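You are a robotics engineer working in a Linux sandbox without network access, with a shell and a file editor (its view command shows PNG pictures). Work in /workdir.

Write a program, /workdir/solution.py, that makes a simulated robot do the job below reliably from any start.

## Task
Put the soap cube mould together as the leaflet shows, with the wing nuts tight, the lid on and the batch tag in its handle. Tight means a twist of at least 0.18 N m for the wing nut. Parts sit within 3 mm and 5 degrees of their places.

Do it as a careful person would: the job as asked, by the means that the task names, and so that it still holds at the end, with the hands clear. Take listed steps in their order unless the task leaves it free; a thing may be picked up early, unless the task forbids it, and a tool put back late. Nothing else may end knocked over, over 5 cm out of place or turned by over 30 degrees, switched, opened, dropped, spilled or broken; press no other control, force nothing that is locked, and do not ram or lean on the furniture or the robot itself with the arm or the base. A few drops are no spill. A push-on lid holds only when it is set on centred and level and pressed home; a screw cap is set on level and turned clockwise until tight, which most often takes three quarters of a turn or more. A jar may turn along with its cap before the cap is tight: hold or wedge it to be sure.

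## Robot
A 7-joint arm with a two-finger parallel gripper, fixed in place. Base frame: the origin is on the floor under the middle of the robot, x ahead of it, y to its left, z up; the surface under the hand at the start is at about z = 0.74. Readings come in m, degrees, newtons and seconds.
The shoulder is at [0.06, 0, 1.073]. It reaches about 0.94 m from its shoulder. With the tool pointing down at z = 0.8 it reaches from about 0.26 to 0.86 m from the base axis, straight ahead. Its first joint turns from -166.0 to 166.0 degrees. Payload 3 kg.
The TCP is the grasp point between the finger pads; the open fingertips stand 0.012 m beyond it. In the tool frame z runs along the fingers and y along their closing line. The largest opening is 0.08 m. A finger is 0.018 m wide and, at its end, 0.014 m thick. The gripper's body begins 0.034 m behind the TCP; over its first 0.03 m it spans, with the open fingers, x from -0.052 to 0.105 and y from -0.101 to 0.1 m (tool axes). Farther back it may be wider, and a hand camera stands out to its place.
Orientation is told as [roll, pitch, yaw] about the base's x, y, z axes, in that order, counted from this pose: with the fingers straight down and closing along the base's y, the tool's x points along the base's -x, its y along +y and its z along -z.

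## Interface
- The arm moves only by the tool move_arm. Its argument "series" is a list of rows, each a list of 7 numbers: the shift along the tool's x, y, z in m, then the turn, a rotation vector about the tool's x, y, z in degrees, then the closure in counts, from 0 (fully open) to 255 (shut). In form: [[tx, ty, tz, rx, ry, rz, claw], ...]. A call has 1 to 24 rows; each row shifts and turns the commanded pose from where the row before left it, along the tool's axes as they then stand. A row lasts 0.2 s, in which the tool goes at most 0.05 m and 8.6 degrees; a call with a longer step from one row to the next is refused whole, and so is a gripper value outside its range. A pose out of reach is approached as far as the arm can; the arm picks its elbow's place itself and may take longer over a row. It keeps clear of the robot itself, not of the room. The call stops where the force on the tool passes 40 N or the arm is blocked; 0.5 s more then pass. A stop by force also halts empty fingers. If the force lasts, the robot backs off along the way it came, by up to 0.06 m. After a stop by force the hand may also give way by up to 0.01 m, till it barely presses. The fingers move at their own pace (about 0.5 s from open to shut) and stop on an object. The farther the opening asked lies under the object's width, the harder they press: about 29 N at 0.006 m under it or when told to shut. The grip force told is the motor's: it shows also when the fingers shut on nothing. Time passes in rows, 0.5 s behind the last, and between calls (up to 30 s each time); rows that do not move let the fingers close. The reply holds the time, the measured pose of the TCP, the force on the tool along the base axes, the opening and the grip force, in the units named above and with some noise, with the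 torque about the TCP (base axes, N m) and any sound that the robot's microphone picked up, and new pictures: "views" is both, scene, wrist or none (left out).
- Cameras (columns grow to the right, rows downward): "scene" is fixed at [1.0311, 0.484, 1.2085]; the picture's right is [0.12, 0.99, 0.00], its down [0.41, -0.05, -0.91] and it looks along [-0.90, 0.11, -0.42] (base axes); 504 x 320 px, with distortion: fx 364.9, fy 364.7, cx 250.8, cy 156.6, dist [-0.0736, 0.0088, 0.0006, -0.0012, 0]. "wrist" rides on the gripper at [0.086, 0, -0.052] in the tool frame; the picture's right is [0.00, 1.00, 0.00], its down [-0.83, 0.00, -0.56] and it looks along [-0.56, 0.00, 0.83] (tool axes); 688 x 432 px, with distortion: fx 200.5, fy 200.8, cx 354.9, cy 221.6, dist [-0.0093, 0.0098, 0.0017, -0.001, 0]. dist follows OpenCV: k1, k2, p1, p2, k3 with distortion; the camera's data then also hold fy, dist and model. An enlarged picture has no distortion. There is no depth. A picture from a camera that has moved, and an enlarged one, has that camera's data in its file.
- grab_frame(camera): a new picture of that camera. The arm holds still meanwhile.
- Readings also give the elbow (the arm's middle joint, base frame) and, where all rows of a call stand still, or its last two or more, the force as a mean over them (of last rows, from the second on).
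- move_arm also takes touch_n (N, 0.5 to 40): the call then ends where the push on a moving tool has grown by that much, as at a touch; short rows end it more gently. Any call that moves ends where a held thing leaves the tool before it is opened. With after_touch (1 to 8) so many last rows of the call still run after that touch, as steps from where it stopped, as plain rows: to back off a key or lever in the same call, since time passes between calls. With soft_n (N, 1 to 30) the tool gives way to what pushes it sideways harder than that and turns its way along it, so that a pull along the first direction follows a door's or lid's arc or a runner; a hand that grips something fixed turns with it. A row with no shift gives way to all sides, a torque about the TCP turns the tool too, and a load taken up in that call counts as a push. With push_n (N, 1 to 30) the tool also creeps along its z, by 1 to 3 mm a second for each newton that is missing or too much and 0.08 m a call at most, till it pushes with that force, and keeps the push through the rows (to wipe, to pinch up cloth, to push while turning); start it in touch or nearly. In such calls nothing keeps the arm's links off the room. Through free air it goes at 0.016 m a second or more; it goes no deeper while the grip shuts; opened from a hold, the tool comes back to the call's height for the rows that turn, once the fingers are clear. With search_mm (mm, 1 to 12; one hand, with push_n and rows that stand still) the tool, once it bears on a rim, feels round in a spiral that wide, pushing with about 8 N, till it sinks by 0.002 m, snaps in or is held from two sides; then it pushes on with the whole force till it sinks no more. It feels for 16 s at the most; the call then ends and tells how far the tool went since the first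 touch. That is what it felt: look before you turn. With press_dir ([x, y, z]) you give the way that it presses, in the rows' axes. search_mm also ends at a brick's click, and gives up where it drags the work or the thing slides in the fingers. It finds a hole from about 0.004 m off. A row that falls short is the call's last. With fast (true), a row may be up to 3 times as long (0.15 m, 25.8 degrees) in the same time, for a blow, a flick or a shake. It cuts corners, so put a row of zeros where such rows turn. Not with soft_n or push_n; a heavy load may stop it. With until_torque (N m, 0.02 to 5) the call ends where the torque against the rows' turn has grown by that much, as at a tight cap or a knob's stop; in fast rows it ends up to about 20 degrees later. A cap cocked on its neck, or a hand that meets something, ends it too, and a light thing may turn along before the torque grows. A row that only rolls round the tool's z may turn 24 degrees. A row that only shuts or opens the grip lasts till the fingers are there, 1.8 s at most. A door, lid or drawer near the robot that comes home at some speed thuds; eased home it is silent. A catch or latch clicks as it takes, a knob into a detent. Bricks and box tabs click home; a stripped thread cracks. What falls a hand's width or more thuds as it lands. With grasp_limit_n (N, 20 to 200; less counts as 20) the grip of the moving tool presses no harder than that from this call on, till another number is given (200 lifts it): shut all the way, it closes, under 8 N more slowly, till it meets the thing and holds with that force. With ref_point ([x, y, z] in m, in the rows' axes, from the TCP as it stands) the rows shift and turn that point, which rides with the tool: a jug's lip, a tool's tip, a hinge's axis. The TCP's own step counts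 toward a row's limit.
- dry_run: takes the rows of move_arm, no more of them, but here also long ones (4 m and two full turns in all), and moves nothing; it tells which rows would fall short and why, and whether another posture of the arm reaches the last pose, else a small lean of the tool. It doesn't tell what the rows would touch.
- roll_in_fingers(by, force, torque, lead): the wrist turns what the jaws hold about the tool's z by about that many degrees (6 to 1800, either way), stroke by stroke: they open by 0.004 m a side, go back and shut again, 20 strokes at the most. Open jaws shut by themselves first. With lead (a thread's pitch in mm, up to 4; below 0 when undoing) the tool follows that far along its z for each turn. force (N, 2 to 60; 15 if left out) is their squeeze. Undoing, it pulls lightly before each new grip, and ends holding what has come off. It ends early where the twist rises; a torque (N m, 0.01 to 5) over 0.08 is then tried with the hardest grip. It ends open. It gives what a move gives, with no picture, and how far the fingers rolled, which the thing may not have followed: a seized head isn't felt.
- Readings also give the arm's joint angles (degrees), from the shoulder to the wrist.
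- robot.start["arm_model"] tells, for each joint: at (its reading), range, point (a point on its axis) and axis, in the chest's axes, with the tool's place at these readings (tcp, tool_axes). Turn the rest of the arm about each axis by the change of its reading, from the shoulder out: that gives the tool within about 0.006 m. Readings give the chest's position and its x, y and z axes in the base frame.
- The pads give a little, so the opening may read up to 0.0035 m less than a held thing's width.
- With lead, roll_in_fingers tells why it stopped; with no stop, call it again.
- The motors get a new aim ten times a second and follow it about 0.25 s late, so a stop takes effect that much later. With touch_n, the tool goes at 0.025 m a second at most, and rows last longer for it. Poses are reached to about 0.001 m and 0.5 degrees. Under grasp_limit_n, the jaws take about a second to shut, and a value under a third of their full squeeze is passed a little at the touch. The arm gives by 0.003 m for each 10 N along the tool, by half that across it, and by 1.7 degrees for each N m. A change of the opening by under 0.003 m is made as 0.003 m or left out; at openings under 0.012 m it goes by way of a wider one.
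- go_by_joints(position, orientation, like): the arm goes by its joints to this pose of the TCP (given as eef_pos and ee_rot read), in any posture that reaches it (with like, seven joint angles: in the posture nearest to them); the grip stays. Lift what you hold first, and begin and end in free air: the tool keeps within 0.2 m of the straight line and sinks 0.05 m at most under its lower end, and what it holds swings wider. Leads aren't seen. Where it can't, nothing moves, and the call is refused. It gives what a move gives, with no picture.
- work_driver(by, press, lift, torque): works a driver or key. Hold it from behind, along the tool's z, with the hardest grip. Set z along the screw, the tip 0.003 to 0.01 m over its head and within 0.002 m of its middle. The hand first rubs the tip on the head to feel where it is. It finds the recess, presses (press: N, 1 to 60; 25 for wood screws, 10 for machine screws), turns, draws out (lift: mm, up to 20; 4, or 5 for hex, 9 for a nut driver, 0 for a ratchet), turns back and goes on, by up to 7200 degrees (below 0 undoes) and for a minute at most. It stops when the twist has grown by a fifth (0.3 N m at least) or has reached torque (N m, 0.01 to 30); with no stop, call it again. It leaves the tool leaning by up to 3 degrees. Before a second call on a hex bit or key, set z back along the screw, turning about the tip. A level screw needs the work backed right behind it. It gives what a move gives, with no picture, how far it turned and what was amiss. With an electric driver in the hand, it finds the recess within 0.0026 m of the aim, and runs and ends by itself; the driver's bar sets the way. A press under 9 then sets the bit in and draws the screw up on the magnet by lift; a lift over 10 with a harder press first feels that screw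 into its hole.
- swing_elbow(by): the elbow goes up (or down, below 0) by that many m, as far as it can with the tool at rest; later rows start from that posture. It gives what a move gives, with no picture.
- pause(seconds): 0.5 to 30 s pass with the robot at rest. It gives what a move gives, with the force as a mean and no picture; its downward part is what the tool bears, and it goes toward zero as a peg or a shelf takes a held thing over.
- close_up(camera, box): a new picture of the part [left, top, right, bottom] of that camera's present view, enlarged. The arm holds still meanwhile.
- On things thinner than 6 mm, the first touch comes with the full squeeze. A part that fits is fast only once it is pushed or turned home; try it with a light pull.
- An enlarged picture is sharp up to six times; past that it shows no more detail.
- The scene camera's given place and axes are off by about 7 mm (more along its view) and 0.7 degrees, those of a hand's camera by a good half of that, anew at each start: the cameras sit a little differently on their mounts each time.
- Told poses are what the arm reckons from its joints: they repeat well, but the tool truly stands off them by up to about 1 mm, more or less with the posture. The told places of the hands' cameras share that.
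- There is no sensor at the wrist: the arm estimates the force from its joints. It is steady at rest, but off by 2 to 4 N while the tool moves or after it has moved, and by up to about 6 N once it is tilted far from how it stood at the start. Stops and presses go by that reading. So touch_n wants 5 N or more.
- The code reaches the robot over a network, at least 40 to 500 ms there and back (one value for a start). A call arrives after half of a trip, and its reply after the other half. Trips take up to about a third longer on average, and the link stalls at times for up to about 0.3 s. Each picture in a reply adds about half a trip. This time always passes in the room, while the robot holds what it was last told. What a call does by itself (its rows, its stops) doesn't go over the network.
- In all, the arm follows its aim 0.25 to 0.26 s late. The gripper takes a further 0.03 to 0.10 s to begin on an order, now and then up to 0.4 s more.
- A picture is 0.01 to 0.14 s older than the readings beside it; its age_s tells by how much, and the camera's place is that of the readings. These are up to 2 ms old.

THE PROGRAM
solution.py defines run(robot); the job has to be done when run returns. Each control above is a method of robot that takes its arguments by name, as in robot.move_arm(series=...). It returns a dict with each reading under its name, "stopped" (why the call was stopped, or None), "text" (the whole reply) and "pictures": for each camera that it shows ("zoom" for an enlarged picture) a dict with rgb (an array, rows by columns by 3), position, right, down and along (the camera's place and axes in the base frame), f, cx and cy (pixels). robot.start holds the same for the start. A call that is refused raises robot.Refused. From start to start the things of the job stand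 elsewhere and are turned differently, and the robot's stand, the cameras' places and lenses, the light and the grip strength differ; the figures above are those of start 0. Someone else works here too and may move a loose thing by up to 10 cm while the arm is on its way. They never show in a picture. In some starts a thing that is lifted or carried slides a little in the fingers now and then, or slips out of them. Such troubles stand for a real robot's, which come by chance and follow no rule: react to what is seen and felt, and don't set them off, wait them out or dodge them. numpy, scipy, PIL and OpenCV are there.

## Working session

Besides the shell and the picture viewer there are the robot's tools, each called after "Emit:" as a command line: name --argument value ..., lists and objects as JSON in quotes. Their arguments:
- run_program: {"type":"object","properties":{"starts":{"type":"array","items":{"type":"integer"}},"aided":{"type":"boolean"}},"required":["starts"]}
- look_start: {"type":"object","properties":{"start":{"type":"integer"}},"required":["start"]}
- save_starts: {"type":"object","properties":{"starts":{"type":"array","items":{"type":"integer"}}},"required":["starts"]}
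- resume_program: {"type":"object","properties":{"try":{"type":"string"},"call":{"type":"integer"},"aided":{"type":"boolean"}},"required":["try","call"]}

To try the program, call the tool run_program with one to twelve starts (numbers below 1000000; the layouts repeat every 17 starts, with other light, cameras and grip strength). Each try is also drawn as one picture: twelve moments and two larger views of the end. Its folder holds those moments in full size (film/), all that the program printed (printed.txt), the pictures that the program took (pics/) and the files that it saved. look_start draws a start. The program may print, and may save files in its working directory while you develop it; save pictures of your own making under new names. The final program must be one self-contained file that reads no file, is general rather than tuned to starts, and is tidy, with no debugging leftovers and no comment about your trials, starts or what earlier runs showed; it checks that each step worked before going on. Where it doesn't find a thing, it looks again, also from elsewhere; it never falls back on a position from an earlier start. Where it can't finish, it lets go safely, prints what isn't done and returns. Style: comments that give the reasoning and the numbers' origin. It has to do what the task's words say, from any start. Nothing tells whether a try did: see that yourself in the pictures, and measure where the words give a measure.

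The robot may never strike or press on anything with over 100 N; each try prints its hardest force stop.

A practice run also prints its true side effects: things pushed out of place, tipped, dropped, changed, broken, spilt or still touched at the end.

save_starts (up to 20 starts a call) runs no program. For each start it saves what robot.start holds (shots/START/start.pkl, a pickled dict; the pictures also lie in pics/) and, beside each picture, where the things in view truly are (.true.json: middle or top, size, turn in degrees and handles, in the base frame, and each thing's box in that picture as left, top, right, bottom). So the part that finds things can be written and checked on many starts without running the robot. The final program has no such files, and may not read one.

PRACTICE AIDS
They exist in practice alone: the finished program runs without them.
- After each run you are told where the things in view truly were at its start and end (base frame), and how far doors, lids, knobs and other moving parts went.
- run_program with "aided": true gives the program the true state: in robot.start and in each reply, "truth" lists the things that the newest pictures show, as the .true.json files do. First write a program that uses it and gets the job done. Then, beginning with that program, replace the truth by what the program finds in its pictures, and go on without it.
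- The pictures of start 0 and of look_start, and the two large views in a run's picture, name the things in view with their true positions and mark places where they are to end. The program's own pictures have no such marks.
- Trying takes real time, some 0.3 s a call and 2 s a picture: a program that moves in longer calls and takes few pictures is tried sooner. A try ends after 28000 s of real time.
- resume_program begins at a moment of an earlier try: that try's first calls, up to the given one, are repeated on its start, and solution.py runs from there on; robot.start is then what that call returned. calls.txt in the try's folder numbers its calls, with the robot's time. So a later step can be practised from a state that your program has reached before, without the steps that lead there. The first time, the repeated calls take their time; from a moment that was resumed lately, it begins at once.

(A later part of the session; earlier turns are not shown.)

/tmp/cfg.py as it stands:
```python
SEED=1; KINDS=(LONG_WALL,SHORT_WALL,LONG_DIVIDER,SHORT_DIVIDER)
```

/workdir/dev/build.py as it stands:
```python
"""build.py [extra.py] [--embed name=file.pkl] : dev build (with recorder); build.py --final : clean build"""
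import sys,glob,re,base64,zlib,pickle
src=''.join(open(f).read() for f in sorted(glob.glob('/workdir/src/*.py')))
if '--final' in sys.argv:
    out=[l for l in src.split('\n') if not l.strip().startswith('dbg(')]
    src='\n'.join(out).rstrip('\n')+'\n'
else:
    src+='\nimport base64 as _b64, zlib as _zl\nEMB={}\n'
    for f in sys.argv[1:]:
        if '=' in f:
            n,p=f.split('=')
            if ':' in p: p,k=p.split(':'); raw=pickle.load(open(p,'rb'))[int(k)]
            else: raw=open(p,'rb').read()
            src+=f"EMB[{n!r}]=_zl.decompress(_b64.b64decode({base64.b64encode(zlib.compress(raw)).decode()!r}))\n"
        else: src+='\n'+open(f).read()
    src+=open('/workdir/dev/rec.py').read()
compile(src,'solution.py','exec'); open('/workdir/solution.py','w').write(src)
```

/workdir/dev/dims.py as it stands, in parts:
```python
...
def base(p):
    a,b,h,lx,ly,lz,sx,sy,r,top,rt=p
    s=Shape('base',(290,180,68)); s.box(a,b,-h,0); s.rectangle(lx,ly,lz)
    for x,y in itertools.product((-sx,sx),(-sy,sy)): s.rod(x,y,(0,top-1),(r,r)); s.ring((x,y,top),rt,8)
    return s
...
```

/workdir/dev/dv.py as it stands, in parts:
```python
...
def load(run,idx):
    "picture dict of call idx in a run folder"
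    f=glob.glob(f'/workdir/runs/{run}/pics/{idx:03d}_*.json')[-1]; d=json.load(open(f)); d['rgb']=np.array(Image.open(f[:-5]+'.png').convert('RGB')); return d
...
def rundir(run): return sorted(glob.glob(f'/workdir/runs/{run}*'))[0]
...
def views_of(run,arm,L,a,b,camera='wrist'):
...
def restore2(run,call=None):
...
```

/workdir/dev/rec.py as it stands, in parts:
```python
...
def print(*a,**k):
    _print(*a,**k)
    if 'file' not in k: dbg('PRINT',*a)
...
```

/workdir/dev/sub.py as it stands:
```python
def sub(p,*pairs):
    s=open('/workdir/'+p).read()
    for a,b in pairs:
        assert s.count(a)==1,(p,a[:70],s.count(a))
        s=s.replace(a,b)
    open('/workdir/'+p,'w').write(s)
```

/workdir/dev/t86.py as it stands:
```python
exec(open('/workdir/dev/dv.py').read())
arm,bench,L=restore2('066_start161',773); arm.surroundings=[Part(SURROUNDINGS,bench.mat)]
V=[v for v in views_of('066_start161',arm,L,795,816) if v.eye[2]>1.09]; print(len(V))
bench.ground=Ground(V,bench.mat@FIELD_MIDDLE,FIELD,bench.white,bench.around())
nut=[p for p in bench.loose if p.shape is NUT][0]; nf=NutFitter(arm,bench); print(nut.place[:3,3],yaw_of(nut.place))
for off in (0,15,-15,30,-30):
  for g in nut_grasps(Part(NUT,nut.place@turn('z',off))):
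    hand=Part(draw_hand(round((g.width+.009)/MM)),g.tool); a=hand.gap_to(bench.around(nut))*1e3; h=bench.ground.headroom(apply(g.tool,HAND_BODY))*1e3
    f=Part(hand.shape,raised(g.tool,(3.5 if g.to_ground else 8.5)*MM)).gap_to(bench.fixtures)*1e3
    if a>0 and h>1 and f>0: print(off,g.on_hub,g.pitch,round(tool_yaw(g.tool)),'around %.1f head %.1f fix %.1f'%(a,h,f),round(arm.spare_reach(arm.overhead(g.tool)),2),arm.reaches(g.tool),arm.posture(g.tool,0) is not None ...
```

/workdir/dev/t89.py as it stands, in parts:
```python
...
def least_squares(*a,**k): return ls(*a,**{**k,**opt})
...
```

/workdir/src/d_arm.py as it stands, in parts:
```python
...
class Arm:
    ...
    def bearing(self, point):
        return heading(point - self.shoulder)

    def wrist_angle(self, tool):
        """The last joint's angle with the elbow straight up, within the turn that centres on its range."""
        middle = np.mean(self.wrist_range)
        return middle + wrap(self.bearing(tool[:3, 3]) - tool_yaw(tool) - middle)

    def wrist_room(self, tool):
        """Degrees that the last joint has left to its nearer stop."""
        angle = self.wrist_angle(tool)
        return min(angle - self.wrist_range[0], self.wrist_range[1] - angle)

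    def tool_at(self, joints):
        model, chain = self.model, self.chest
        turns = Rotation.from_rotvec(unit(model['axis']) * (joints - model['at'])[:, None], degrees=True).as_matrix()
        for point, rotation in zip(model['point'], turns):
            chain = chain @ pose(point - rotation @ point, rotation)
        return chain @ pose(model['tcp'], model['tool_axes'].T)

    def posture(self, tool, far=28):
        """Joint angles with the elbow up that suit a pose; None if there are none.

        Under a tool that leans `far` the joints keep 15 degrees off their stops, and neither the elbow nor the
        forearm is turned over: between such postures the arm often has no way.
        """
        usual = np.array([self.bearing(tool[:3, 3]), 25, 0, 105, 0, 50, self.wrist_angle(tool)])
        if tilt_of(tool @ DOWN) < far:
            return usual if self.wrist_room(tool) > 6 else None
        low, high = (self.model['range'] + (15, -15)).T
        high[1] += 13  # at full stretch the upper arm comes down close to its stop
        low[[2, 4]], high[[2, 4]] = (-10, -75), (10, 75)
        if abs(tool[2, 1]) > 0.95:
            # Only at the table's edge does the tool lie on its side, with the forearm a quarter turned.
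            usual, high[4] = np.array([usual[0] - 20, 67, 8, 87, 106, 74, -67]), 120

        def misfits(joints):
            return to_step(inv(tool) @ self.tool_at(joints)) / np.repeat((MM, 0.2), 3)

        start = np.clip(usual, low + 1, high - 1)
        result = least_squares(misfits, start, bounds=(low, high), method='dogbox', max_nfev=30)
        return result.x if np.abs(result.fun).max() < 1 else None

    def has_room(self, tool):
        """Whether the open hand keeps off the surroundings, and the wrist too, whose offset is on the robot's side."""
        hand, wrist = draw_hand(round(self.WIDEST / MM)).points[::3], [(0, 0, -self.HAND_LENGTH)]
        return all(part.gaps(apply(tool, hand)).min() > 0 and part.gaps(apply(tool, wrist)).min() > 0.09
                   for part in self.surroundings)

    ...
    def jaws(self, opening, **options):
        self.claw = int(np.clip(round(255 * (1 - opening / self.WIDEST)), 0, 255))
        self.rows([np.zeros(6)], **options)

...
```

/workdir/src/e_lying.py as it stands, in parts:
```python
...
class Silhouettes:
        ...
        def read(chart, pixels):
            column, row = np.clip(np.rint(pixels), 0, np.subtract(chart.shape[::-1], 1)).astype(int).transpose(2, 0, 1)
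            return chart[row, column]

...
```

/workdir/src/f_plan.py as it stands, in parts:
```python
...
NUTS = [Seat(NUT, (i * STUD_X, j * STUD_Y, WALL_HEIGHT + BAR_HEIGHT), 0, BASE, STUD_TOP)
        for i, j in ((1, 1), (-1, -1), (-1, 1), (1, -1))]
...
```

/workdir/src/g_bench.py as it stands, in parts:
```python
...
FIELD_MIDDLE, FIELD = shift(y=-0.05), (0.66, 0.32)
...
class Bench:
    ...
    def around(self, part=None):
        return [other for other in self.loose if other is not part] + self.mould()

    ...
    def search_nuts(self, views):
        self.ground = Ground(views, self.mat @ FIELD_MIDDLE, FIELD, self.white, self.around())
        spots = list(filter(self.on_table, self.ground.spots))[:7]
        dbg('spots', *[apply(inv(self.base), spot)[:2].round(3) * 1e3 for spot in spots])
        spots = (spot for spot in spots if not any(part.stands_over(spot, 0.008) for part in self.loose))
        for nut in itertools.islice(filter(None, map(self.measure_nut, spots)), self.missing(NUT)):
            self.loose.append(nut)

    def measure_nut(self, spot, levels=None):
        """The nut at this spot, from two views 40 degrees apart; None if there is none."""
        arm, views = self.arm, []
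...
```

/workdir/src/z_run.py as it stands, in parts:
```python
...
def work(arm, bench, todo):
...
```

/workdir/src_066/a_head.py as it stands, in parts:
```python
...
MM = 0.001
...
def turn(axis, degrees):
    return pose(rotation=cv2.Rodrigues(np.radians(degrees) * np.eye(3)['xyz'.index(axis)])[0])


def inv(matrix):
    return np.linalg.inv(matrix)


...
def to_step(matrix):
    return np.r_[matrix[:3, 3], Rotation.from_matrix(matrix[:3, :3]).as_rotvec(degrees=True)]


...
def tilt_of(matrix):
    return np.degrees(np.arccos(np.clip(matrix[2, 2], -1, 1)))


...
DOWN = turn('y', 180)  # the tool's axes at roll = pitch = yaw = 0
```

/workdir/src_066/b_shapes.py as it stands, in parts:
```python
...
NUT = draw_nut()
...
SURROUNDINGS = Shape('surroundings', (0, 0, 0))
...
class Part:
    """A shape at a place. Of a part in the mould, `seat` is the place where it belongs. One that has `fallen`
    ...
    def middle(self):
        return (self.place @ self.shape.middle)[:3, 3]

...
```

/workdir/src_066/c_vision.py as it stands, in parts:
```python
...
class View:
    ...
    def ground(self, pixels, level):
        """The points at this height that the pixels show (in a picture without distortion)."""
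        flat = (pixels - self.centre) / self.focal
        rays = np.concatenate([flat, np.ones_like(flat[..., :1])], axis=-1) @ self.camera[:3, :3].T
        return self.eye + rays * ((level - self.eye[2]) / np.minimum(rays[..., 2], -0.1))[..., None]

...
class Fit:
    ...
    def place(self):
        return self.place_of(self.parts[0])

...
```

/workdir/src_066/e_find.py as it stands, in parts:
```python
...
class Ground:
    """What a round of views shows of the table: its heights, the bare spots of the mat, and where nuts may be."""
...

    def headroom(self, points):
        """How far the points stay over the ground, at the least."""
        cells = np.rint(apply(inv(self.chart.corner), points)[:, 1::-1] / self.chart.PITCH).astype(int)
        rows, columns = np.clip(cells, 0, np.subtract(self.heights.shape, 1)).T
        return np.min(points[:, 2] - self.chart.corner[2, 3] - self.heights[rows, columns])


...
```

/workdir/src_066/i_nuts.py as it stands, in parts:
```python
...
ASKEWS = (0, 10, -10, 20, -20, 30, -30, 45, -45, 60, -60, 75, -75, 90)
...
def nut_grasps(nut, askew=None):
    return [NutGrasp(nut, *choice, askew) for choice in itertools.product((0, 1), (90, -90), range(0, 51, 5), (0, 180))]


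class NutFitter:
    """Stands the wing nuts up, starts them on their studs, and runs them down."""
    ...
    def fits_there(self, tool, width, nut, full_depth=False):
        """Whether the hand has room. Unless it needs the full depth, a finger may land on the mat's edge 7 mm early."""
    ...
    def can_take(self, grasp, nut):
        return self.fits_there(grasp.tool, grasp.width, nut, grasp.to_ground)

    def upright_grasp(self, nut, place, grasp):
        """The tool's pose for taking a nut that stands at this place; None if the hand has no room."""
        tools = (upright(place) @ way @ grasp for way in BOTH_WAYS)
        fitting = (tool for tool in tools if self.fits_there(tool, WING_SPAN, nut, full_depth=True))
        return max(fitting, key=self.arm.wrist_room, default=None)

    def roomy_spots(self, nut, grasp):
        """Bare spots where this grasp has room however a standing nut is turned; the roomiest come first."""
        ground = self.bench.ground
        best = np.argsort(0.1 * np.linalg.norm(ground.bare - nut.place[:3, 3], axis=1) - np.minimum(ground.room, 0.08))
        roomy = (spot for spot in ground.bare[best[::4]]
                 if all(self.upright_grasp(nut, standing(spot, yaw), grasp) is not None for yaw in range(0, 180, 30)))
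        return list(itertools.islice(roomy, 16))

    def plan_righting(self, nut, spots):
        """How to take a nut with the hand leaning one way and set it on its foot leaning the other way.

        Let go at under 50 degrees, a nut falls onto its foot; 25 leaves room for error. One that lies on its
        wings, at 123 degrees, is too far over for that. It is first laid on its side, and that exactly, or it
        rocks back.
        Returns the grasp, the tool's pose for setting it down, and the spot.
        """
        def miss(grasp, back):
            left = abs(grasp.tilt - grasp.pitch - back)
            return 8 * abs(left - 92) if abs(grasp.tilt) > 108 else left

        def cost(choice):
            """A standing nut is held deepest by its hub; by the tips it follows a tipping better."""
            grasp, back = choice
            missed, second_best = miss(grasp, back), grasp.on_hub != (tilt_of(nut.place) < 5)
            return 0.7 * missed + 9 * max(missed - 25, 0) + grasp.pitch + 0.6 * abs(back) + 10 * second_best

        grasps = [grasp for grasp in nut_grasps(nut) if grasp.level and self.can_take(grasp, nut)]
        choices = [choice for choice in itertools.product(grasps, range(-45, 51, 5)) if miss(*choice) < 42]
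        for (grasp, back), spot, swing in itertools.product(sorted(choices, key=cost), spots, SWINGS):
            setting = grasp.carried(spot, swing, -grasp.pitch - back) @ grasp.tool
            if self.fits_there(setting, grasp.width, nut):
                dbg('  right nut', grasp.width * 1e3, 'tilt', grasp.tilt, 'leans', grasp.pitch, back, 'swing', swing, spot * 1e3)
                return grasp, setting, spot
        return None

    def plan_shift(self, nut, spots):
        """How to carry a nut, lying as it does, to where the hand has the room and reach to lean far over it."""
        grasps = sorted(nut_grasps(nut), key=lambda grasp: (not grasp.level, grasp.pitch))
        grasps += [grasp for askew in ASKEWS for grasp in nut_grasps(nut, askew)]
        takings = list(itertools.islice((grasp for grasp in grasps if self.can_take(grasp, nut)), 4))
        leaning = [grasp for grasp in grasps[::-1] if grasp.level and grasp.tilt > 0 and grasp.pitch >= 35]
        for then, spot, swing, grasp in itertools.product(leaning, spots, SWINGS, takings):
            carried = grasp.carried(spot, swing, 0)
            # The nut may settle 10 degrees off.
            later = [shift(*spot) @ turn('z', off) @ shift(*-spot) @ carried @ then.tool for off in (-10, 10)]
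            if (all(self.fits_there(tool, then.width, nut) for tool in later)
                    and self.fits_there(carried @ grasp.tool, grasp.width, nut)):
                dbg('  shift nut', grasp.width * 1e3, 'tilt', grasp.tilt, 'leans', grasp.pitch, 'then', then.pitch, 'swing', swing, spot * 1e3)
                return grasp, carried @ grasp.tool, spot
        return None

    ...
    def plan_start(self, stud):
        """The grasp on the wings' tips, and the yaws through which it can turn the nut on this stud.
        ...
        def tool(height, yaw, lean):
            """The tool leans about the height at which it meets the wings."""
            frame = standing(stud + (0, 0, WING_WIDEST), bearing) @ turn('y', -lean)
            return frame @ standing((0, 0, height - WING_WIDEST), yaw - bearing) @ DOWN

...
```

```bash
cd /workdir && python3 - <<'E'
exec(open('/workdir/dev/sub.py').read())
s=open('src/d_arm.py').read()
a=s.index('    def posture(self, tool, far=28):'); b=s.index('    def has_room')
s=s[:a]+'''    def usual_posture(self, tool):
        return np.array([self.bearing(tool[:3, 3]), 25, 0, 105, 0, 50, self.wrist_angle(tool)])

    def easy_posture(self, tool):
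        """Joint angles for a pose that keep 15 degrees off the stops; None if there are none.

        Neither the elbow nor the forearm is turned over: between such postures the arm often has no way.
        """
        start = self.usual_posture(tool)
        low, high = (self.model['range'] + (15, -15)).T
        high[1] += 13  # at full stretch the upper arm comes down close to its stop
        low[[2, 4]], high[[2, 4]] = (-10, -75), (10, 75)
        if abs(tool[2, 1]) > 0.95:
            # Only at the table's edge does the tool lie on its side, with the forearm a quarter turned.
            start, high[4] = np.array([start[0] - 20, 67, 8, 87, 106, 74, -67]), 120

        def misfits(joints):
            return to_step(inv(tool) @ self.tool_at(joints)) / np.repeat((MM, 0.2), 3)

        solved = least_squares(misfits, np.clip(start, low + 1, high - 1), bounds=(low, high), method='dogbox',
                               max_nfev=30)
        return solved.x if np.abs(solved.fun).max() < 1 else None

    def is_easy(self, tool):
        return tilt_of(tool @ DOWN) < 8 or self.easy_posture(tool) is not None

    def posture(self, tool):
        """Joint angles that suit a pose; None if there are none. Up to 28 degrees of lean the arm mostly copes."""
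        if tilt_of(tool @ DOWN) < 28:
            return self.usual_posture(tool) if self.wrist_room(tool) > 6 else None
        return self.easy_posture(tool)

'''+s[b:]
open('src/d_arm.py','w').write(s)
sub('src/e_find.py',('''    def headroom(self, points):''','''    def leave_out(self, nut):
        """A nut that has been measured is no rack, and it may soon lie elsewhere."""
        near = np.linalg.norm((self.chart.points - nut.middle())[..., :2], axis=-1) < 0.03
        self.heights[near] = np.minimum(self.heights[near], 0)

    def headroom(self, points):'''))
sub('src/g_bench.py',('''            self.loose.append(nut)

    def measure_nut''','''            self.loose.append(nut)
            self.ground.leave_out(nut)

    def measure_nut'''))
sub('src/i_nuts.py',('''            missed, second_best = miss(grasp, back), grasp.on_hub != (tilt_of(nut.place) < 5)
            return 0.7 * missed + 9 * max(missed - 25, 0) + grasp.pitch + 0.6 * abs(back) + 10 * second_best

        grasps = [grasp for grasp in nut_grasps(nut) if grasp.level and self.can_take(grasp, nut)]
''','''            missed, second_best = miss(grasp, back), grasp.on_hub != stands
            leaning = grasp.pitch + 0.6 * abs(back) + 40 * (grasp not in easy)
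            return 0.7 * missed + 9 * max(missed - 25, 0) + leaning + 10 * second_best

        stands, grasps = tilt_of(nut.place) < 5, nut_grasps(nut)
        if stands:
            # The hub is round, and up to 30 degrees off its wings stay between the jaws.
            turned = (Part(NUT, nut.place @ turn('z', off)) for off in (15, -15, 30, -30))
            grasps += [grasp for each in turned for grasp in nut_grasps(each) if grasp.on_hub]
        grasps = [grasp for grasp in grasps if grasp.level and self.can_take(grasp, nut)]
        easy = [grasp for grasp in grasps if self.arm.is_easy(grasp.tool)]
'''),
('''            if self.fits_there(setting, grasp.width, nut):
''','''            if self.can_set_down(grasp, setting, nut):
'''),
('''    def upright_grasp(''','''    def can_set_down(self, grasp, tool, nut):
        return self.fits_there(tool, grasp.width, nut) and self.arm.is_easy(tool)

    def upright_grasp('''),
('''        grasps += [grasp for askew in ASKEWS for grasp in nut_grasps(nut, askew)]
        takings = list(itertools.islice((grasp for grasp in grasps if self.can_take(grasp, nut)), 4))
''','''        shallow = (grasp for askew in ASKEWS for grasp in nut_grasps(nut, askew) if self.can_take(grasp, nut))
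        takings = [grasp for grasp in grasps if self.can_take(grasp, nut)][:4] or list(itertools.islice(shallow, 4))
'''),
('''                    and self.fits_there(carried @ grasp.tool, grasp.width, nut)):''','''                    and self.can_set_down(grasp, carried @ grasp.tool, nut)):'''))
E
grep -n "def restore2" -A22 dev/dv.py; grep -n "def views_of" -A12 dev/dv.py; grep -h "right nut\|shift nut" runs/066_*/dbg.txt | head -70
```

```text
94:def restore2(run,call=None):
95-    "with the saved fixtures; call = last state at or before it"
96-    S=pickle.load(open(rundir(run)+'/states.pkl','rb')); k=max(c for c in S if call is None or c<=call); arm,bench,L=restore(run,k); s=pickle.loads(S[k])
97-    for p,f in zip(bench.loose,s['fallen']): p.fallen=f
98-    for n,size,p in s['fixtures']:
99-        sh=TABLE_SLAB if n=='table' else BAR_REST if n=='rest' else next(r for r in RACKS.values() if abs(r.size[0]-size[0])<.001) if n=='rack' else draw_plain(n,size/MM,25)
100-        bench.fixtures.append(Part(sh,p))
101-    bench.table=bench.fixtures[1]
102-    return arm,bench,L
74:def views_of(run,arm,L,a,b,camera='wrist'):
75-    out=[]; w=.08
76-    for i,(n,k,r) in enumerate(L[:b+1]):
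77-        w=r.get('gripper_width',w)
78-        if i>=a and n=='close_up' and k['camera']==camera:
79-            p=nth(run,r['pictures']['zoom']['ordinal'])
80-            if camera=='wrist': t=told_camera(p)@inv(arm.told_mount); out.append(View(p,t@arm.mount,t,w))
81-            else: out.append(View(p,arm.room_camera))
82-    return out
83-
84-def add_fixtures(run,arm,bench,L):
85-    S=pickle.load(open(rundir(run)+'/states.pkl','rb')); k=min(S); s=pickle.loads(S[k]); V=views_of(run,arm,L,0,k)
86-    if len(V)>40 or not s['built']==[]: pass
[681|554]   right nut 16.28 tilt 0.21 leans 5 -5 swing 0 [ 32.47 512.08 748.88]
[817|654]   right nut 33.0 tilt -121.47 leans 0 -30 swing 0 [ 32.47 512.08 748.88]
[844|679]   right nut 31.57 tilt 96.05 leans 25 50 swing 90 [ 32.99 528.07 748.88]
[409|360]   right nut 16.28 tilt -0.1 leans 0 0 swing 0 [331.54 462.71 749.15]
[526|436]   right nut 16.28 tilt -0.68 leans 10 -10 swing 0 [527.55 634.23 749.15]
[647|512]   right nut 31.56 tilt 94.54 leans 20 50 swing -120 [315.55 463.08 749.15]
[766|588]   right nut 33.0 tilt -123.21 leans 0 -30 swing 0 [331.54 462.71 749.15]
[794|613]   right nut 31.64 tilt 95.59 leans 25 50 swing 60 [-36.36 471.21 749.15]
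[707|517]   right nut 16.28 tilt 0.18 leans 20 -20 swing -30 [528.78 542.54 749.19]
[694|583]   right nut 31.57 tilt 95.47 leans 25 50 swing 120 [ -1.96 422.76 749.35]
[815|659]   right nut 32.98 tilt -122.62 leans 0 -30 swing 0 [ 14.03 423.05 749.35]
[842|684]   right nut 31.47 tilt 95.68 leans 15 50 swing 90 [ -1.67 406.76 749.35]
[739|545]   right nut 16.28 tilt 0.16 leans 0 0 swing 0 [-13.11 509.24 748.69]
[804|629]   right nut 16.28 tilt -0.48 leans 0 0 swing 0 [-61.29 574.65 748.69]
[651|552]   right nut 16.28 tilt -0.09 leans 0 0 swing 0 [-28.99 538.94 750.17]
[772|628]   right nut 31.57 tilt 95.37 leans 25 50 swing 60 [-13.78 522.19 750.17]
[598|464]   right nut 33.0 tilt -123.65 leans 15 -45 swing 0 [-32.55 513.62 749.8 ]
[626|489]   right nut 31.65 tilt 96.11 leans 25 50 swing 0 [-48.55 513.62 749.8 ]
[654|514]   right nut 16.28 tilt -0.74 leans 0 0 swing 0 [-48.55 513.62 749.8 ]
[773|590]   shift nut 18.99 tilt 0.46 leans 20 then 45 swing -120 [-64.55 497.62 749.8 ]
[816|649]   shift nut 16.6 tilt 0.14 leans 30 then 50 swing -150 [-96.93 497.67 749.8 ]
[863|708]   shift nut 16.6 tilt 0.15 leans 25 then 50 swing -120 [ -0.78 498.06 749.8 ]
[920|767]   right nut 16.28 tilt 0.12 leans 25 -25 swing 0 [239.   497.49 749.8 ]
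[513|413]   right nut 16.28 tilt 1.01 leans 0 0 swing 0 [362.97 375.81 748.8 ]
[753|622]   right nut 33.0 tilt -123.33 leans 0 -30 swing 0 [657.21 286.06 748.8 ]
[780|647]   right nut 31.96 tilt 96.0 leans 25 50 swing -120 [408.26 308.23 748.8 ]
[643|474]   right nut 16.28 tilt 0.2 leans 0 0 swing 30 [-11.67 512.83 748.1 ]
[768|550]   right nut 31.65 tilt 95.29 leans 25 50 swing 120 [-11.64 528.83 748.1 ]
[695|515]   right nut 16.28 tilt 0.1 leans 0 0 swing 0 [ 69.32 403.92 748.9 ]
```

```bash
cd /workdir && cat > dev/t90.py <<'E'
"plans for the nuts of batch 066 with the present sources"
exec(open('/workdir/dev/dv.py').read())
import re
def dbg(*a): print('     ',*[np.round(x,1) if not isinstance(x,str) else x for x in a])
for run in sys.argv[1:]:
    d=rundir(run); S=pickle.load(open(d+'/states.pkl','rb'))
    c=[int(l[1:].split('|')[0]) for l in open(d+'/dbg.txt') if '] spots' in l][0]
    k0=max(k for k in S if k<=c); k1=min(k for k in S if k>c)
    arm,bench,L=restore2(run,k0); V=views_of(run,arm,L,k0,c)
    G=Ground(V,bench.mat@FIELD_MIDDLE,FIELD,bench.white,bench.around())
    arm,bench,L=restore2(run,k1); arm.surroundings=[Part(SURROUNDINGS,bench.mat)]; bench.ground=G
    nf=NutFitter(arm,bench); nuts=[p for p in bench.loose if p.shape is NUT]
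    for n in nuts: G.leave_out(n)
    grasp,_,_=nf.plan_start(bench.base@NUTS[3].place); print(run,len(V))
    for n in nuts:
        if tilt_of(n.place)<5 and nf.upright_grasp(n,n.place,grasp) is not None: continue
        print('  nut',n.place[:2,3],round(tilt_of(n.place)))
        for _ in range(3):
            t0=time.process_time(); sp=nf.roomy_spots(n,grasp); p=nf.plan_righting(n,sp) or nf.plan_shift(n,sp)
            if not p: print('      NONE'); break
            g,s,spot=p; print('         %.1fs'%(time.process_time()-t0),*[None if q is None else q.round() for q in map(arm.easy_posture,(g.tool,s))])
            n.place=s@inv(g.tool)@n.place
            if tilt_of(n.place)<45: break
E
(python3 dev/t90.py 066_start155 066_start156 066_start157 066_start158 066_start159 > /tmp/a.txt 2>&1 &  python3 dev/t90.py 066_start160 066_start161 066_start162 066_start163 066_start164 > /tmp/b.txt 2>&1; wait); cat /tmp/a.txt /tmp/b.txt
```

```text
066_start155 5
  nut [0.33 0.57] 0
        right nut 16.3 tilt 0.2 leans 5 -5 swing 0 [302.9 503.3 748.9]
         2.0s [ 63.  41.   2. 110.   3.  25. -29.] [ 62.  33.   2. 126.   3.  16. -30.]
  nut [0.37 0.47] 121
        right nut 33.0 tilt -121.5 leans 0 -30 swing 0 [ 31.1 512.  748.9]
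         1.2s [ 56.  35.  -0. 123.  -0.  22. -26.] [ 90.  39.   1. 108.   4.  63.   7.]
        right nut 33.0 tilt 91.5 leans 20 50 swing 90 [ 31.6 528.  748.9]
         1.2s [105.  31. -10. 142.   1. -12.  15.] [114.  41.  -8. 111. -45.  63. -31.]
066_start156 6
  nut [0.24 0.43] 123
        right nut 33.0 tilt -123.2 leans 0 -30 swing 0 [331.6 462.8 749.1]
         0.9s [ 67.  26.   0. 143.  -0.  11. -26.] [ 68.  41.  -4. 105. -13.  61. -20.]
        right nut 33.0 tilt 93.2 leans 15 50 swing -60 [331.6 462.8 749.1]
         1.4s [ 63.  31.   1. 131.  52.   8. -79.] [51. 55.  3. 82. 14. 91. 16.]
  nut [0.45 0.45] 1
        right nut 16.3 tilt 0.6 leans 0 0 swing 0 [527.6 634.3 749.1]
         2.0s [ 50.  37.   0. 115.  -0.  27. -27.] [ 54.  72.   0.  48.  -0.  60. -23.]
  nut [0.5  0.43] 95
        right nut 31.6 tilt 94.5 leans 20 50 swing -150 [527.6 634.3 749.1]
         1.3s [ 44.  39.   4. 119.  55.   9. -84.] [47. 62.  0. 73. 75. 43. 62.]
066_start157 6
  nut [0.25 0.47] 0
        right nut 16.3 tilt -0.2 leans 0 0 swing 0 [528.8 541.6 749.2]
         1.5s [ 68.  28.   0. 134.  -0.  17.  -6.] [ 49.  54.   0.  82.  -0.  43. -25.]
066_start158 6
  nut [0.44 0.39] 95
        right nut 31.6 tilt 95.5 leans 25 50 swing -120 [538.4 592.  749.4]
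         1.1s None [37. 75.  7. 49. 45. 73. 60.]
  nut [0.32 0.37] 123
        right nut 33.0 tilt -122.6 leans 0 -30 swing 0 [-18.6 422.  749.4]
         1.2s [ 54.  25.   0. 145.  -0.  10. -35.] [ 97.  30.   2. 126.   5.  54.   6.]
        right nut 33.0 tilt 92.6 leans 15 50 swing 90 [ -2.6 422.3 749.4]
         0.8s [112.  25.  -9. 155.   2. -14.  14.] [124.  31. -10. 131. -48.  56. -22.]
066_start159 6
  nut [0.33 0.56] 0
        right nut 16.3 tilt 0.1 leans 0 0 swing 0 [-14.8 525.1 748.7]
         2.1s [  64.   40.    0.  110.   -0.   30. -176.] [  98.   31.    0.  129.   -0.   20. -142.]
066_start160 5
  nut [0.3  0.48] 95
        right nut 31.6 tilt 95.4 leans 25 50 swing 60 [-12.7 520.2 750.2]
         1.3s [ 39.  38.  10. 133. -54. -15.   8.] [118.  47.  -9.  99. -26.  75. -28.]
  nut [0.43 0.48] 1
        right nut 16.3 tilt -0.0 leans 0 0 swing 0 [-89.8 587.7 750.2]
         2.6s [ 52.  39.   0. 112.  -0.  29.  34.] [104.  39.   0. 113.  -0.  29.  86.]
066_start161 6
  nut [0.54 0.65] 124
        right nut 33.0 tilt -123.7 leans 15 -45 swing 0 [-48.7 496.8 749.8]
         0.9s [  57.   79.   -5.   39.  -11.   56. -110.] [123.  39.  -9. 114. -36.  61. -30.]
        right nut 33.0 tilt 93.7 leans 20 50 swing 0 [-64.7 496.9 749.8]
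         1.3s [ 100.   29.    2.  132.   56.   21. -122.] [126.  42.  -9. 108. -35.  68. -29.]
  nut [0.24 0.59] 1
        shift nut 16.4 tilt 0.5 leans 30 then 50 swing -90 [-16.7 496.8 749.8]
         3.7s [ 71.  36.   3. 116.  75.  20.  64.] [ 93.  27.  10. 132. -73.  35. -40.]
066_start162 6
  nut [0.64 0.2 ] 123
        right nut 33.0 tilt -123.3 leans 0 -30 swing 0 [656.5 285.9 748.8]
         0.9s [  18.   41.   -0.  110.   -0.   29. -102.] [ 39.  48.  -9.  96. -35.  44. -60.]
        right nut 33.0 tilt 93.3 leans 20 50 swing -150 [656.5 285.9 748.8]
         1.2s [  14.   47.    9.   96.   20.   42. -114.] [10. 74. 10. 49. 25. 95. 41.]
  nut [0.43 0.26] 3
        right nut 16.3 tilt 0.1 leans 0 0 swing 30 [350.8 364.1 748.8]
         2.0s [ 38.  24.  -2. 144.   4.  12. 103.] [ 51.  25.  -0. 141.  -0.  13.  93.]
066_start163 6
  nut [0.42 0.49] 95
        right nut 31.6 tilt 95.3 leans 20 50 swing 90 [ -9.6 526.4 748.1]
         1.4s [ 52.  39.   5. 120.  55.   8. -82.] [118.  42.  -8. 109. -43.  64. -31.]
  nut [0.57 0.5 ] 0
        right nut 16.3 tilt 0.2 leans 0 0 swing 0 [374.4 543.7 748.1]
         2.0s [44. 54.  0. 83. -0. 43. 69.] [ 60.  42.   0. 107.   0.  31.  85.]
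066_start164 6
  nut [0.34 0.44] 0
        right nut 16.3 tilt 0.1 leans 0 0 swing 0 [612.3 553.  748.9]
         2.6s [ 58.  30.   0. 131.   0.  19. -63.] [ 45.  70.   0.  53.  -0.  58. -76.]
```

```bash
cd /workdir && sed -i 's/arm.posture(g.tool,0) is not None/arm.is_easy(g.tool)/; s/^for off in/bench.ground.leave_out(nut)\nfor off in/; s/if a>0 and h>1 and f>0/if a>0 and h>-3 and f>-2/' dev/t86.py && python3 dev/t86.py; grep -n "^\[\(77[0-9]\|78\|79\|8[0-9][0-9]\|9[0-4][0-9]\)" runs/066_start161/dbg.txt | cut -c1-170 | head -50
```

```text
5
[0.24 0.59 0.75] 98.18317169495438
0 1 25 98 around 4.3 head 6.6 fix 10.1 0.26 True False True
0 1 30 98 around 8.4 head -2.8 fix 4.7 0.28 False False False
0 1 35 -82 around 5.9 head 20.9 fix 10.1 0.29 False False False
0 1 40 -82 around 12.1 head 16.5 fix 10.1 0.3 False False False
0 1 45 -82 around 12.1 head 11.8 fix 10.1 0.31 False False False
0 1 50 -82 around 12.6 head 5.6 fix 10.1 0.31 False False False
15 1 25 113 around 1.8 head 6.6 fix 10.1 0.25 True True True
15 1 30 113 around 5.0 head -2.8 fix 5.2 0.26 False False False
15 1 35 -67 around 4.2 head 20.7 fix 10.1 0.27 False False False
15 1 40 -67 around 8.6 head 16.5 fix 10.1 0.28 False False False
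15 1 45 -67 around 9.1 head 11.8 fix 10.1 0.29 False False False
15 1 50 -67 around 9.4 head 5.6 fix 10.1 0.29 False False False
-15 1 25 83 around 2.7 head 6.6 fix 10.1 0.27 True True True
-15 1 30 83 around 5.9 head -2.8 fix 4.9 0.28 True True False
-15 1 35 -97 around 4.2 head 20.7 fix 10.1 0.3 False False False
-15 1 40 -97 around 10.2 head 17.4 fix 10.1 0.31 False False False
-15 1 45 -97 around 13.0 head 11.8 fix 10.1 0.31 False False False
-15 1 50 -97 around 12.2 head 5.6 fix 10.1 0.32 False False False
30 1 30 128 around 2.9 head -2.8 fix 5.8 0.24 True True False
30 1 35 -52 around 1.2 head 20.7 fix 10.1 0.25 True True False
30 1 40 -52 around 5.1 head 16.5 fix 10.1 0.26 False False False
30 1 45 -52 around 5.1 head 11.8 fix 10.1 0.26 False False False
30 1 50 -52 around 5.0 head 5.6 fix 10.1 0.27 False False False
-30 1 40 -112 around 4.5 head 16.5 fix 10.1 0.31 False False False
-30 1 45 -112 around 7.7 head 11.8 fix 10.1 0.31 False False False
-30 1 50 -112 around 7.6 head 5.6 fix 10.1 0.32 False False False
252:[773|590]   nut [-25.66 776.69 830.43] tilt 0.71 xtilt 0.61 yaw 173.16 low 830.33 0.86
253:[773|590] ===== nut [ 0.12 -0.07] pitch 0.0 yaws 335.52 71.52 t 1504.0
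254:[773|590]   shift nut 18.99 tilt 0.46 leans 20 then 45 swing -120 [-64.55 497.62 749.8 ]
255:[777|591]   over nut [ 0.2  -0.07  0.    0.    0.    0.18] 0.85
256:[781|591]   at nut [ 0.02 -0.04 -0.21  0.09  0.1  -0.03] [ 0.5 -2.4  1.1]
257:[783|591]   lifted 0.0 [ 3.2  0.6 -0.6]
258:[783|591] PRINT the fingers missed the wing nut; looking again
259:[789|598]   mould again [ 0.47  0.64  0.72  0.11  0.03 -0.03] [np.float64(0.84), np.float64(0.84), np.float64(0.33), np.float64(0.23), np.float64(0.84), np.float64(0.
260:[795|622]   nut [231.89 629.96 853.  ] tilt 117.36 xtilt 57.38 yaw -144.11 low 831.74 0.41
261:[810|623]   mat [-0.38  0.02 -0.   -0.   -0.   -0.  ]
262:[810|625] spots [ 136. -120.] [165. 119.] [-169.  121.]
263:[816|649]   nut [237.68 586.49 750.58] tilt 0.45 xtilt -0.21 yaw -49.42 low 750.51 0.81
264:[816|649] survey 5 views, missing []
265:[816|649] ===== nut [ 0.12 -0.07] pitch 0.0 yaws 335.5 71.5 t 1607.3
266:[816|649]   shift nut 16.6 tilt 0.14 leans 30 then 50 swing -150 [-96.93 497.67 749.8 ]
267:[820|650]   over nut [ 0.42 -0.49  0.   -0.    0.   -0.56] 0.82
268:[824|650]   at nut [ 0.33  0.15  0.37 -0.06  0.1  -0.07] [1.6 0.1 0.6]
269:[826|650]   lifted 0.0 [ 1.6 -1.5  0.1]
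270:[826|650] PRINT the fingers missed the wing nut; looking again
271:[832|657]   mould again [ 0.02 -0.1   0.78  0.1   0.03 -0.02] [np.float64(0.84), np.float64(0.84), np.float64(0.32), np.float64(0.84), np.float64(0.23), np.float64(0.
272:[838|681]   nut [243.47 626.46 844.84] tilt 118.77 xtilt 25.57 yaw -105.67 low 828.51 0.39
273:[857|682]   mat [ 0.18 -0.02 -0.    0.   -0.   -0.05]
274:[857|684] spots [ 137. -124.]
275:[863|708]   nut [237.68 585.32 750.16] tilt 0.36 xtilt 0.21 yaw 121.42 low 750.1 0.82
276:[863|708] survey 6 views, missing []
277:[863|708] ===== nut [ 0.12 -0.07] pitch 0.0 yaws 335.49 71.49 t 1712.8
278:[863|708]   shift nut 16.6 tilt 0.15 leans 25 then 50 swing -120 [ -0.78 498.06 749.8 ]
279:[867|709]   over nut [0.52 0.04 0.   0.   0.   0.07] 0.8
280:[871|709]   at nut [-0.05  0.29 -0.46 -0.06 -0.2   0.08] [ 1.6 -0.6  0.6]
281:[873|709]   lifted 14.5 [-0.1 -0.2 -1. ]
282:[882|709]    stopped: a row fell short [ 1.9  0.8 -0.1] [-0.28  0.45  0.19] 14.5
283:[882|709] PRINT the arm was stopped on its way: a row fell short; looking again
284:[887|709]    stopped: stopped in row 7: the force on the tool changed by as much as was aske [ 3.3 -1.   3. ] [-0.06  0.54  0.41] 14.5
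285:[893|716]   mould again [-0.12 -0.02  1.11  0.09 -0.03 -0.02] [np.float64(0.85), np.float64(0.85), np.float64(0.33), np.float64(0.85), np.float64(0.23), np.float64(0.
286:[899|740]   nut [230.56 631.2  855.9 ] tilt 117.35 xtilt 58.46 yaw -147.36 low 834.55 0.45
287:[914|741]   mat [-0.24 -0.2  -0.   -0.   -0.    0.03]
288:[914|743] spots [ 139. -124.] [168. 117.] [-168.  121.]
289:[920|767]   nut [238.41 584.28 750.34] tilt 0.38 xtilt -0.12 yaw -57.43 low 750.28 0.82
290:[920|767] survey 5 views, missing []
291:[920|767] ===== nut [ 0.12 -0.07] pitch 0.0 yaws 335.5 71.5 t 1848.3
292:[920|767]   right nut 16.28 tilt 0.12 leans 25 -25 swing 0 [239.   497.49 749.8 ]
293:[924|768]   over nut [ 0.37 -0.6   0.    0.    0.   -0.37] 0.82
294:[928|768]   at nut [ 0.33 -0.11 -0.2  -0.24 -0.1  -0.09] [ 1.3 -1.5  1.3]
295:[930|768]   lifted 14.9 [-0.7 -1.7  0.1]
296:[937|768]    stopped: stopped in row 6: the force on the tool changed by as much as was aske [ 2.7 -2.7  3.4] [0.08 0.36 0.24] 14.9
297:[937|768]   set down [ 0.21  0.06 -0.56  0.03  0.    0.06] [ 2.7 -2.7  3.4]
298:[946|792]   nut [238.24 497.73 750.82] tilt 0.46 xtilt 0.01 yaw -57.31 low 750.75 0.82
```

```bash
cd /workdir && python3 dev/build.py --final && python3 dev/lint.py solution.py; python3 dev/build.py; python3 dev/resume.py 066_start143; python3 dev/resume.py 066_start144; grep -n "PRINT" runs/066_start143/dbg.txt | head -5 | cut -c1-150;  grep -n "PRINT" runs/066_start144/dbg.txt | head -12 | cut -c1-150; cat dev/resume.py
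```

```text
UNDEFINED move speed
{38: 18, 80: 17, 107: 16, 134: 15, 148: 15, 203: 15, 255: 15, 310: 15, 362: 15, 417: 15, 469: 15}
{38: 18, 80: 17, 107: 16, 134: 15, 161: 14, 188: 13, 215: 12, 242: 11, 269: 10, 296: 9, 311: 9, 356: 9, 388: 9, 423: 9, 462: 9, 497: 9, 529: 9}
56:[144|185] PRINT the arm was stopped on its way: stopped in row 5: the held thing left the tool; the commanded pose is now the measured one; looking
72:[200|401] PRINT the hand finds no room at the short wall; looking again
88:[252|617] PRINT the hand finds no room at the short wall; looking again
104:[307|839] PRINT the hand finds no room at the short wall; looking again
120:[359|1061] PRINT the hand finds no room at the short wall; looking again
140:[307|239] PRINT the arm was stopped on its way: the held thing left the tool; the commanded pose is now the measured one; looking again
154:[353|354] PRINT the hand finds no room at the short divider; looking again
166:[385|424] PRINT the hand finds no room at the short divider; looking again
178:[420|491] PRINT the hand finds no room at the short divider; looking again
192:[457|557] PRINT the fingers met something beside the short divider; looking again
204:[494|623] PRINT the hand finds no room at the short divider; looking again
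216:[526|689] PRINT the hand finds no room at the short divider; looking again
231:[571|810] PRINT Stopped: the hand finds no room at the short divider. Not done: short divider, clamp bar, clamp bar, wing nut, wing nut, wing nut,
232:[571|810] PRINT real s 1821 cpu 547
"""resume.py RUN CALL [extra.py] : builds a solution that goes on from a saved state (CALL must be a key of states.pkl; without CALL lists them)"""
import sys,glob,pickle,subprocess
d=sorted(glob.glob(f'/workdir/runs/{sys.argv[1]}*'))[0]; S=pickle.load(open(d+'/states.pkl','rb'))
if len(sys.argv)<3: print({k:pickle.loads(v)['left'] for k,v in S.items()}); sys.exit()
pickle.dump(pickle.load(open(d+'/rec.pkl','rb'))[0][2],open('/tmp/st.pkl','wb'))
F=pickle.loads(S[int(sys.argv[2])]).get('fixtures')
if F is None:
    exec(open('/workdir/dev/dv.py').read()); arm,bench,L=restore(sys.argv[1],min(S)); add_fixtures(sys.argv[1],arm,bench,L); F=[(p.shape.name,p.shape.size,p.place) for p in bench.fixtures]
pickle.dump(F,open('/tmp/fx.pkl','wb'))
subprocess.run(['python3','/workdir/dev/build.py','start=/tmp/st.pkl',f'state={d}/states.pkl:{sys.argv[2]}','fixtures=/tmp/fx.pkl','/workdir/dev/x_boot.py',*sys.argv[3:]])
```

```bash
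cd /workdir && cat dev/x_boot.py; ls dev/x_*; cat dev/cfg.py; cat dev/x_inject.py
```

```text
def boot(robot):
    st=_pk.loads(EMB['start']); now=robot.start
    robot.start=st; 
    for p,sh in zip(('wrist','scene'),((432,688,3),(320,504,3))): st['pictures'][p]['rgb']=np.zeros(sh)
    arm=Arm(robot); arm._read(now); arm.aim=arm.tool
    d=_pk.loads(EMB['state']); arm.mount,arm.room_camera,arm.claw=d['mount'],d['room'],d['claw']
    S={s.name:s for s in (BASE,LONG_WALL,SHORT_WALL,LONG_DIVIDER,SHORT_DIVIDER,BAR,LID,TAG,NUT)}
    bench=Bench(arm); bench.base=d['base']; bench.mat=raised(d['base'],-.02); bench.white=d['white']; bench.built=[Part(S[n],p,s) for n,p,s in d['built']]; bench.loose=[Part(S[n],p) for n,p in d['loose'] if n!='wing nut']
    for p,f in zip([q for q in bench.loose],[f for (n,_),f in zip(d['loose'],d.get('fallen',[False]*99)) if n!='wing nut']): p.fallen=f
    for n,size,p in _pk.loads(EMB['fixtures']):
        sh=TABLE_SLAB if n=='table' else BAR_REST if n=='rest' else next(r for r in RACKS.values() if abs(r.size[0]-size[0])<.001) if n=='rack' else draw_plain(n,size/MM,25)
        bench.fixtures.append(Part(sh,p))
    bench.table=bench.fixtures[1]; bench.mat=raised(bench.fixtures[0].place,MAT_THICKNESS)@shift(y=.0615); bench.mat[2,3]=bench.base[2,3]-.02
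    return arm,bench,[*WALLS_AND_DIVIDERS,*BARS,*NUTS,*LID_AND_TAG][-d['left']:]
def run(robot):
    arm,bench,todo=boot(robot)
    try: work(arm,bench,todo)
    except Trouble as e: print('Stopped',e,len(todo))
    let_go(arm)
dev/x_aided.py
dev/x_boot.py
dev/x_coll.py
dev/x_data.py
dev/x_drift.py
dev/x_drop.py
dev/x_fly.py
dev/x_inject.py
dev/x_mast.py
dev/x_n.py
dev/x_prec.py
dev/x_side.py
dev/x_survey.py
dev/x_t.py
dev/x_t1.py
dev/x_topple.py
dev/x_twist.py
dev/x_wall.py
SEED=8
KINDS=(None,LONG_DIVIDER,LONG_DIVIDER,SHORT_DIVIDER,BAR,NUT,LID,TAG)
def drop_on_way(arm,target,f,speed=.2):
    arm.rise(); a=arm.aim; b=arm.overhead(target); d=b[:3,3]-a[:3,3]
    dy=np.clip(wrap(tool_yaw(b)-tool_yaw(a)),-arm.wrist_room(a)+10,arm.wrist_room(a)-10)
    P=lambda u: arm.within_reach(shift(*(a[:3,3]+u*d))@turn('z',u*dy)@pose(rotation=a[:3,:3]))
    n=int(max(3,np.linalg.norm(d)/(.2*speed),abs(dy)/7)); path=[P((k+1)/n) for k in range(n)]
    steps=[to_step(inv(p)@q) for p,q in zip([a,*path],path)][:24]; k=int(f*len(steps))
    op=int(round(255*(1-(arm.opening+.02)/.08)))
    r=arm.call('move_arm',series=[[*map(float,s),arm.claw if i<k else op] for i,s in enumerate(steps)])
    arm.claw=op; arm._read(r); arm.aim=arm.tool; arm.load=None; dbg('INJECTED DROP',round(f,2))

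def drop_rising(arm,h):
    a=arm.aim; n=max(1,int(round(h/.03))); path=[arm.within_reach(raised(a,.03*(k+1))) for k in range(min(n+1,6))]
    steps=[to_step(inv(p)@q) for p,q in zip([a,*path],path)]
    op=int(round(255*(1-(arm.opening+.012)/.08)))
    r=arm.call('move_arm',series=[[*map(float,s),arm.claw if i<n-1 else op] for i,s in enumerate(steps)])
    arm.claw=op; arm._read(r); arm.aim=arm.tool; arm.load=None; dbg('INJECTED DROP',n)
TRIES=5
def run(robot):
    arm=Arm(robot); bench=Bench(arm); todo=[*WALLS_AND_DIVIDERS,*BARS,NUTS[0],*LID_AND_TAG]
    rng=np.random.default_rng(int(abs(arm.tool[0,3])*1e4)+SEED)
    pending=[]
    for sh in KINDS:
        if sh is None: sh=(LONG_WALL,SHORT_WALL)[rng.integers(2)]
        pending.append(rng.choice([s for s in todo if s.shape is sh and s not in pending]))
    _bring=Bench.bring
    def bring(self,shape,in_hand,place):
        if todo[0] in pending:
            pending.remove(todo[0]); load=arm.load; u=rng.random(); goal=bench.base@place@inv(in_hand)
            if u<.55 and shape is not NUT: drop_rising(arm,rng.uniform(.02,.16))
            elif u<.88: drop_on_way(arm,goal,rng.uniform(.05,.9))
            else:
                arm.travel(arm.within_reach(raised(goal,.02))); arm.jaws(arm.opening+.012); dbg('INJECTED DROP over seat')
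            arm.jaws(0); arm.load=load; raise Trouble('injected '+shape.name)
        return _bring(self,shape,in_hand,place)
    Bench.bring=bring
    arm.unhook(); bench.find_base(); bench.calibrate(); bench.first_survey()
    while todo:
        try: work(arm,bench,todo)
        except Trouble as e:
            print('GAVE UP',todo[0].shape.name,e); let_go(arm); s=todo.pop(0); KIT[s.shape]-=1
            if s.shape in (LONG_WALL,SHORT_WALL,LID,BAR): break
    let_go(arm)
```

```bash
cd /workdir && python3 - <<'E'
s=open('dev/x_boot.py').read()
s=s.replace("    return arm,bench,[*WALLS","    arm.surroundings=[Part(SURROUNDINGS,bench.mat)]\n    return arm,bench,[*WALLS").replace("    try: work(arm,bench,todo)","    del todo[SEATS:]\n    try: work(arm,bench,todo)").replace("def run(robot):","SEATS=1\ndef run(robot):")
open('dev/x_boot.py','w').write(s)
E
python3 dev/resume.py 066_start143 134; ls runs | tail -3
```

```text
066_start162
066_start163
066_start164
```

Emit:
resume_program --try "066_start143" --call 134

```text
start 143: the program ran to its end; ended at 346 s after 70 calls; force stops 0; side effects: none; picture: runs/067_start143/film.png
truly, at the start (base frame, m): cube mould base middle [0.145, 0.729, 0.793], turned -2.0 degrees; long mould wall middle [-0.139, 0.635, 0.774], turned -2.0 degrees; short mould wall middle [0.497, 0.65, 0.774], turned -92.0 degrees; long divider middle [0.443, 0.797, 0.771], turned -2.0 degrees; clamp bar middle [0.14, 0.594, 0.762], turned 88.0 degrees; long mould wall middle [-0.141, 0.58, 0.774], turned 178.0 degrees; short mould wall middle [0.542, 0.648, 0.774], turned 88.0 degrees; long divider middle [0.441, 0.755, 0.771], turned -2.0 degrees; clamp bar middle [0.137, 0.532, 0.762], turned 88.0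 degrees; short divider middle [0.327, 0.656, 0.771], turned 88.0 degrees; short divider middle [0.368, 0.655, 0.771], turned 88.0 degrees; short divider middle [0.409, 0.653, 0.771], turned 88.0 degrees; short divider middle [0.45, 0.652, 0.771], turned 88.0 degrees; mould lid middle [-0.18, 0.781, 0.767], turned -94.0 degrees; batch tag middle [0.507, 0.534, 0.774], turned -2.0 degrees; wing nut middle [0.288, 0.494, 0.758], turned 55.0 degrees
truly, at the end (base frame, m): cube mould base middle [0.145, 0.729, 0.793], turned -2.0 degrees; long mould wall middle [0.148, 0.799, 0.794], turned -2.0 degrees; short mould wall middle [0.25, 0.726, 0.794], turned -92.0 degrees; long divider middle [0.443, 0.797, 0.771], turned -2.0 degrees; clamp bar middle [0.137, 0.539, 0.772], turned -2.0 degrees; long mould wall middle [0.142, 0.659, 0.794], turned 178.0 degrees; short mould wall middle [0.04, 0.734, 0.794], turned 88.0 degrees; long divider middle [0.441, 0.755, 0.771], turned -2.0 degrees; clamp bar middle [0.137, 0.532, 0.762], turned 88.0 degrees; short divider middle [0.327, 0.656, 0.771], turned 88.0 degrees; short divider middle [0.368, 0.655, 0.771], turned 88.0 degrees; short divider middle [0.409, 0.653, 0.771], turned 88.0 degrees; short divider middle [0.45, 0.652, 0.771], turned 88.0 degrees; mould lid middle [-0.18, 0.781, 0.767], turned -94.0 degrees; batch tag middle [0.507, 0.534, 0.774], turned -2.0 degrees; wing nut middle [0.288, 0.494, 0.758], turned 55.0 degrees
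the arm was stopped on its way: stopped in row 5: the held thing left the tool; the commanded pose is now the measured one; looking again
real s 108 cpu 14
```

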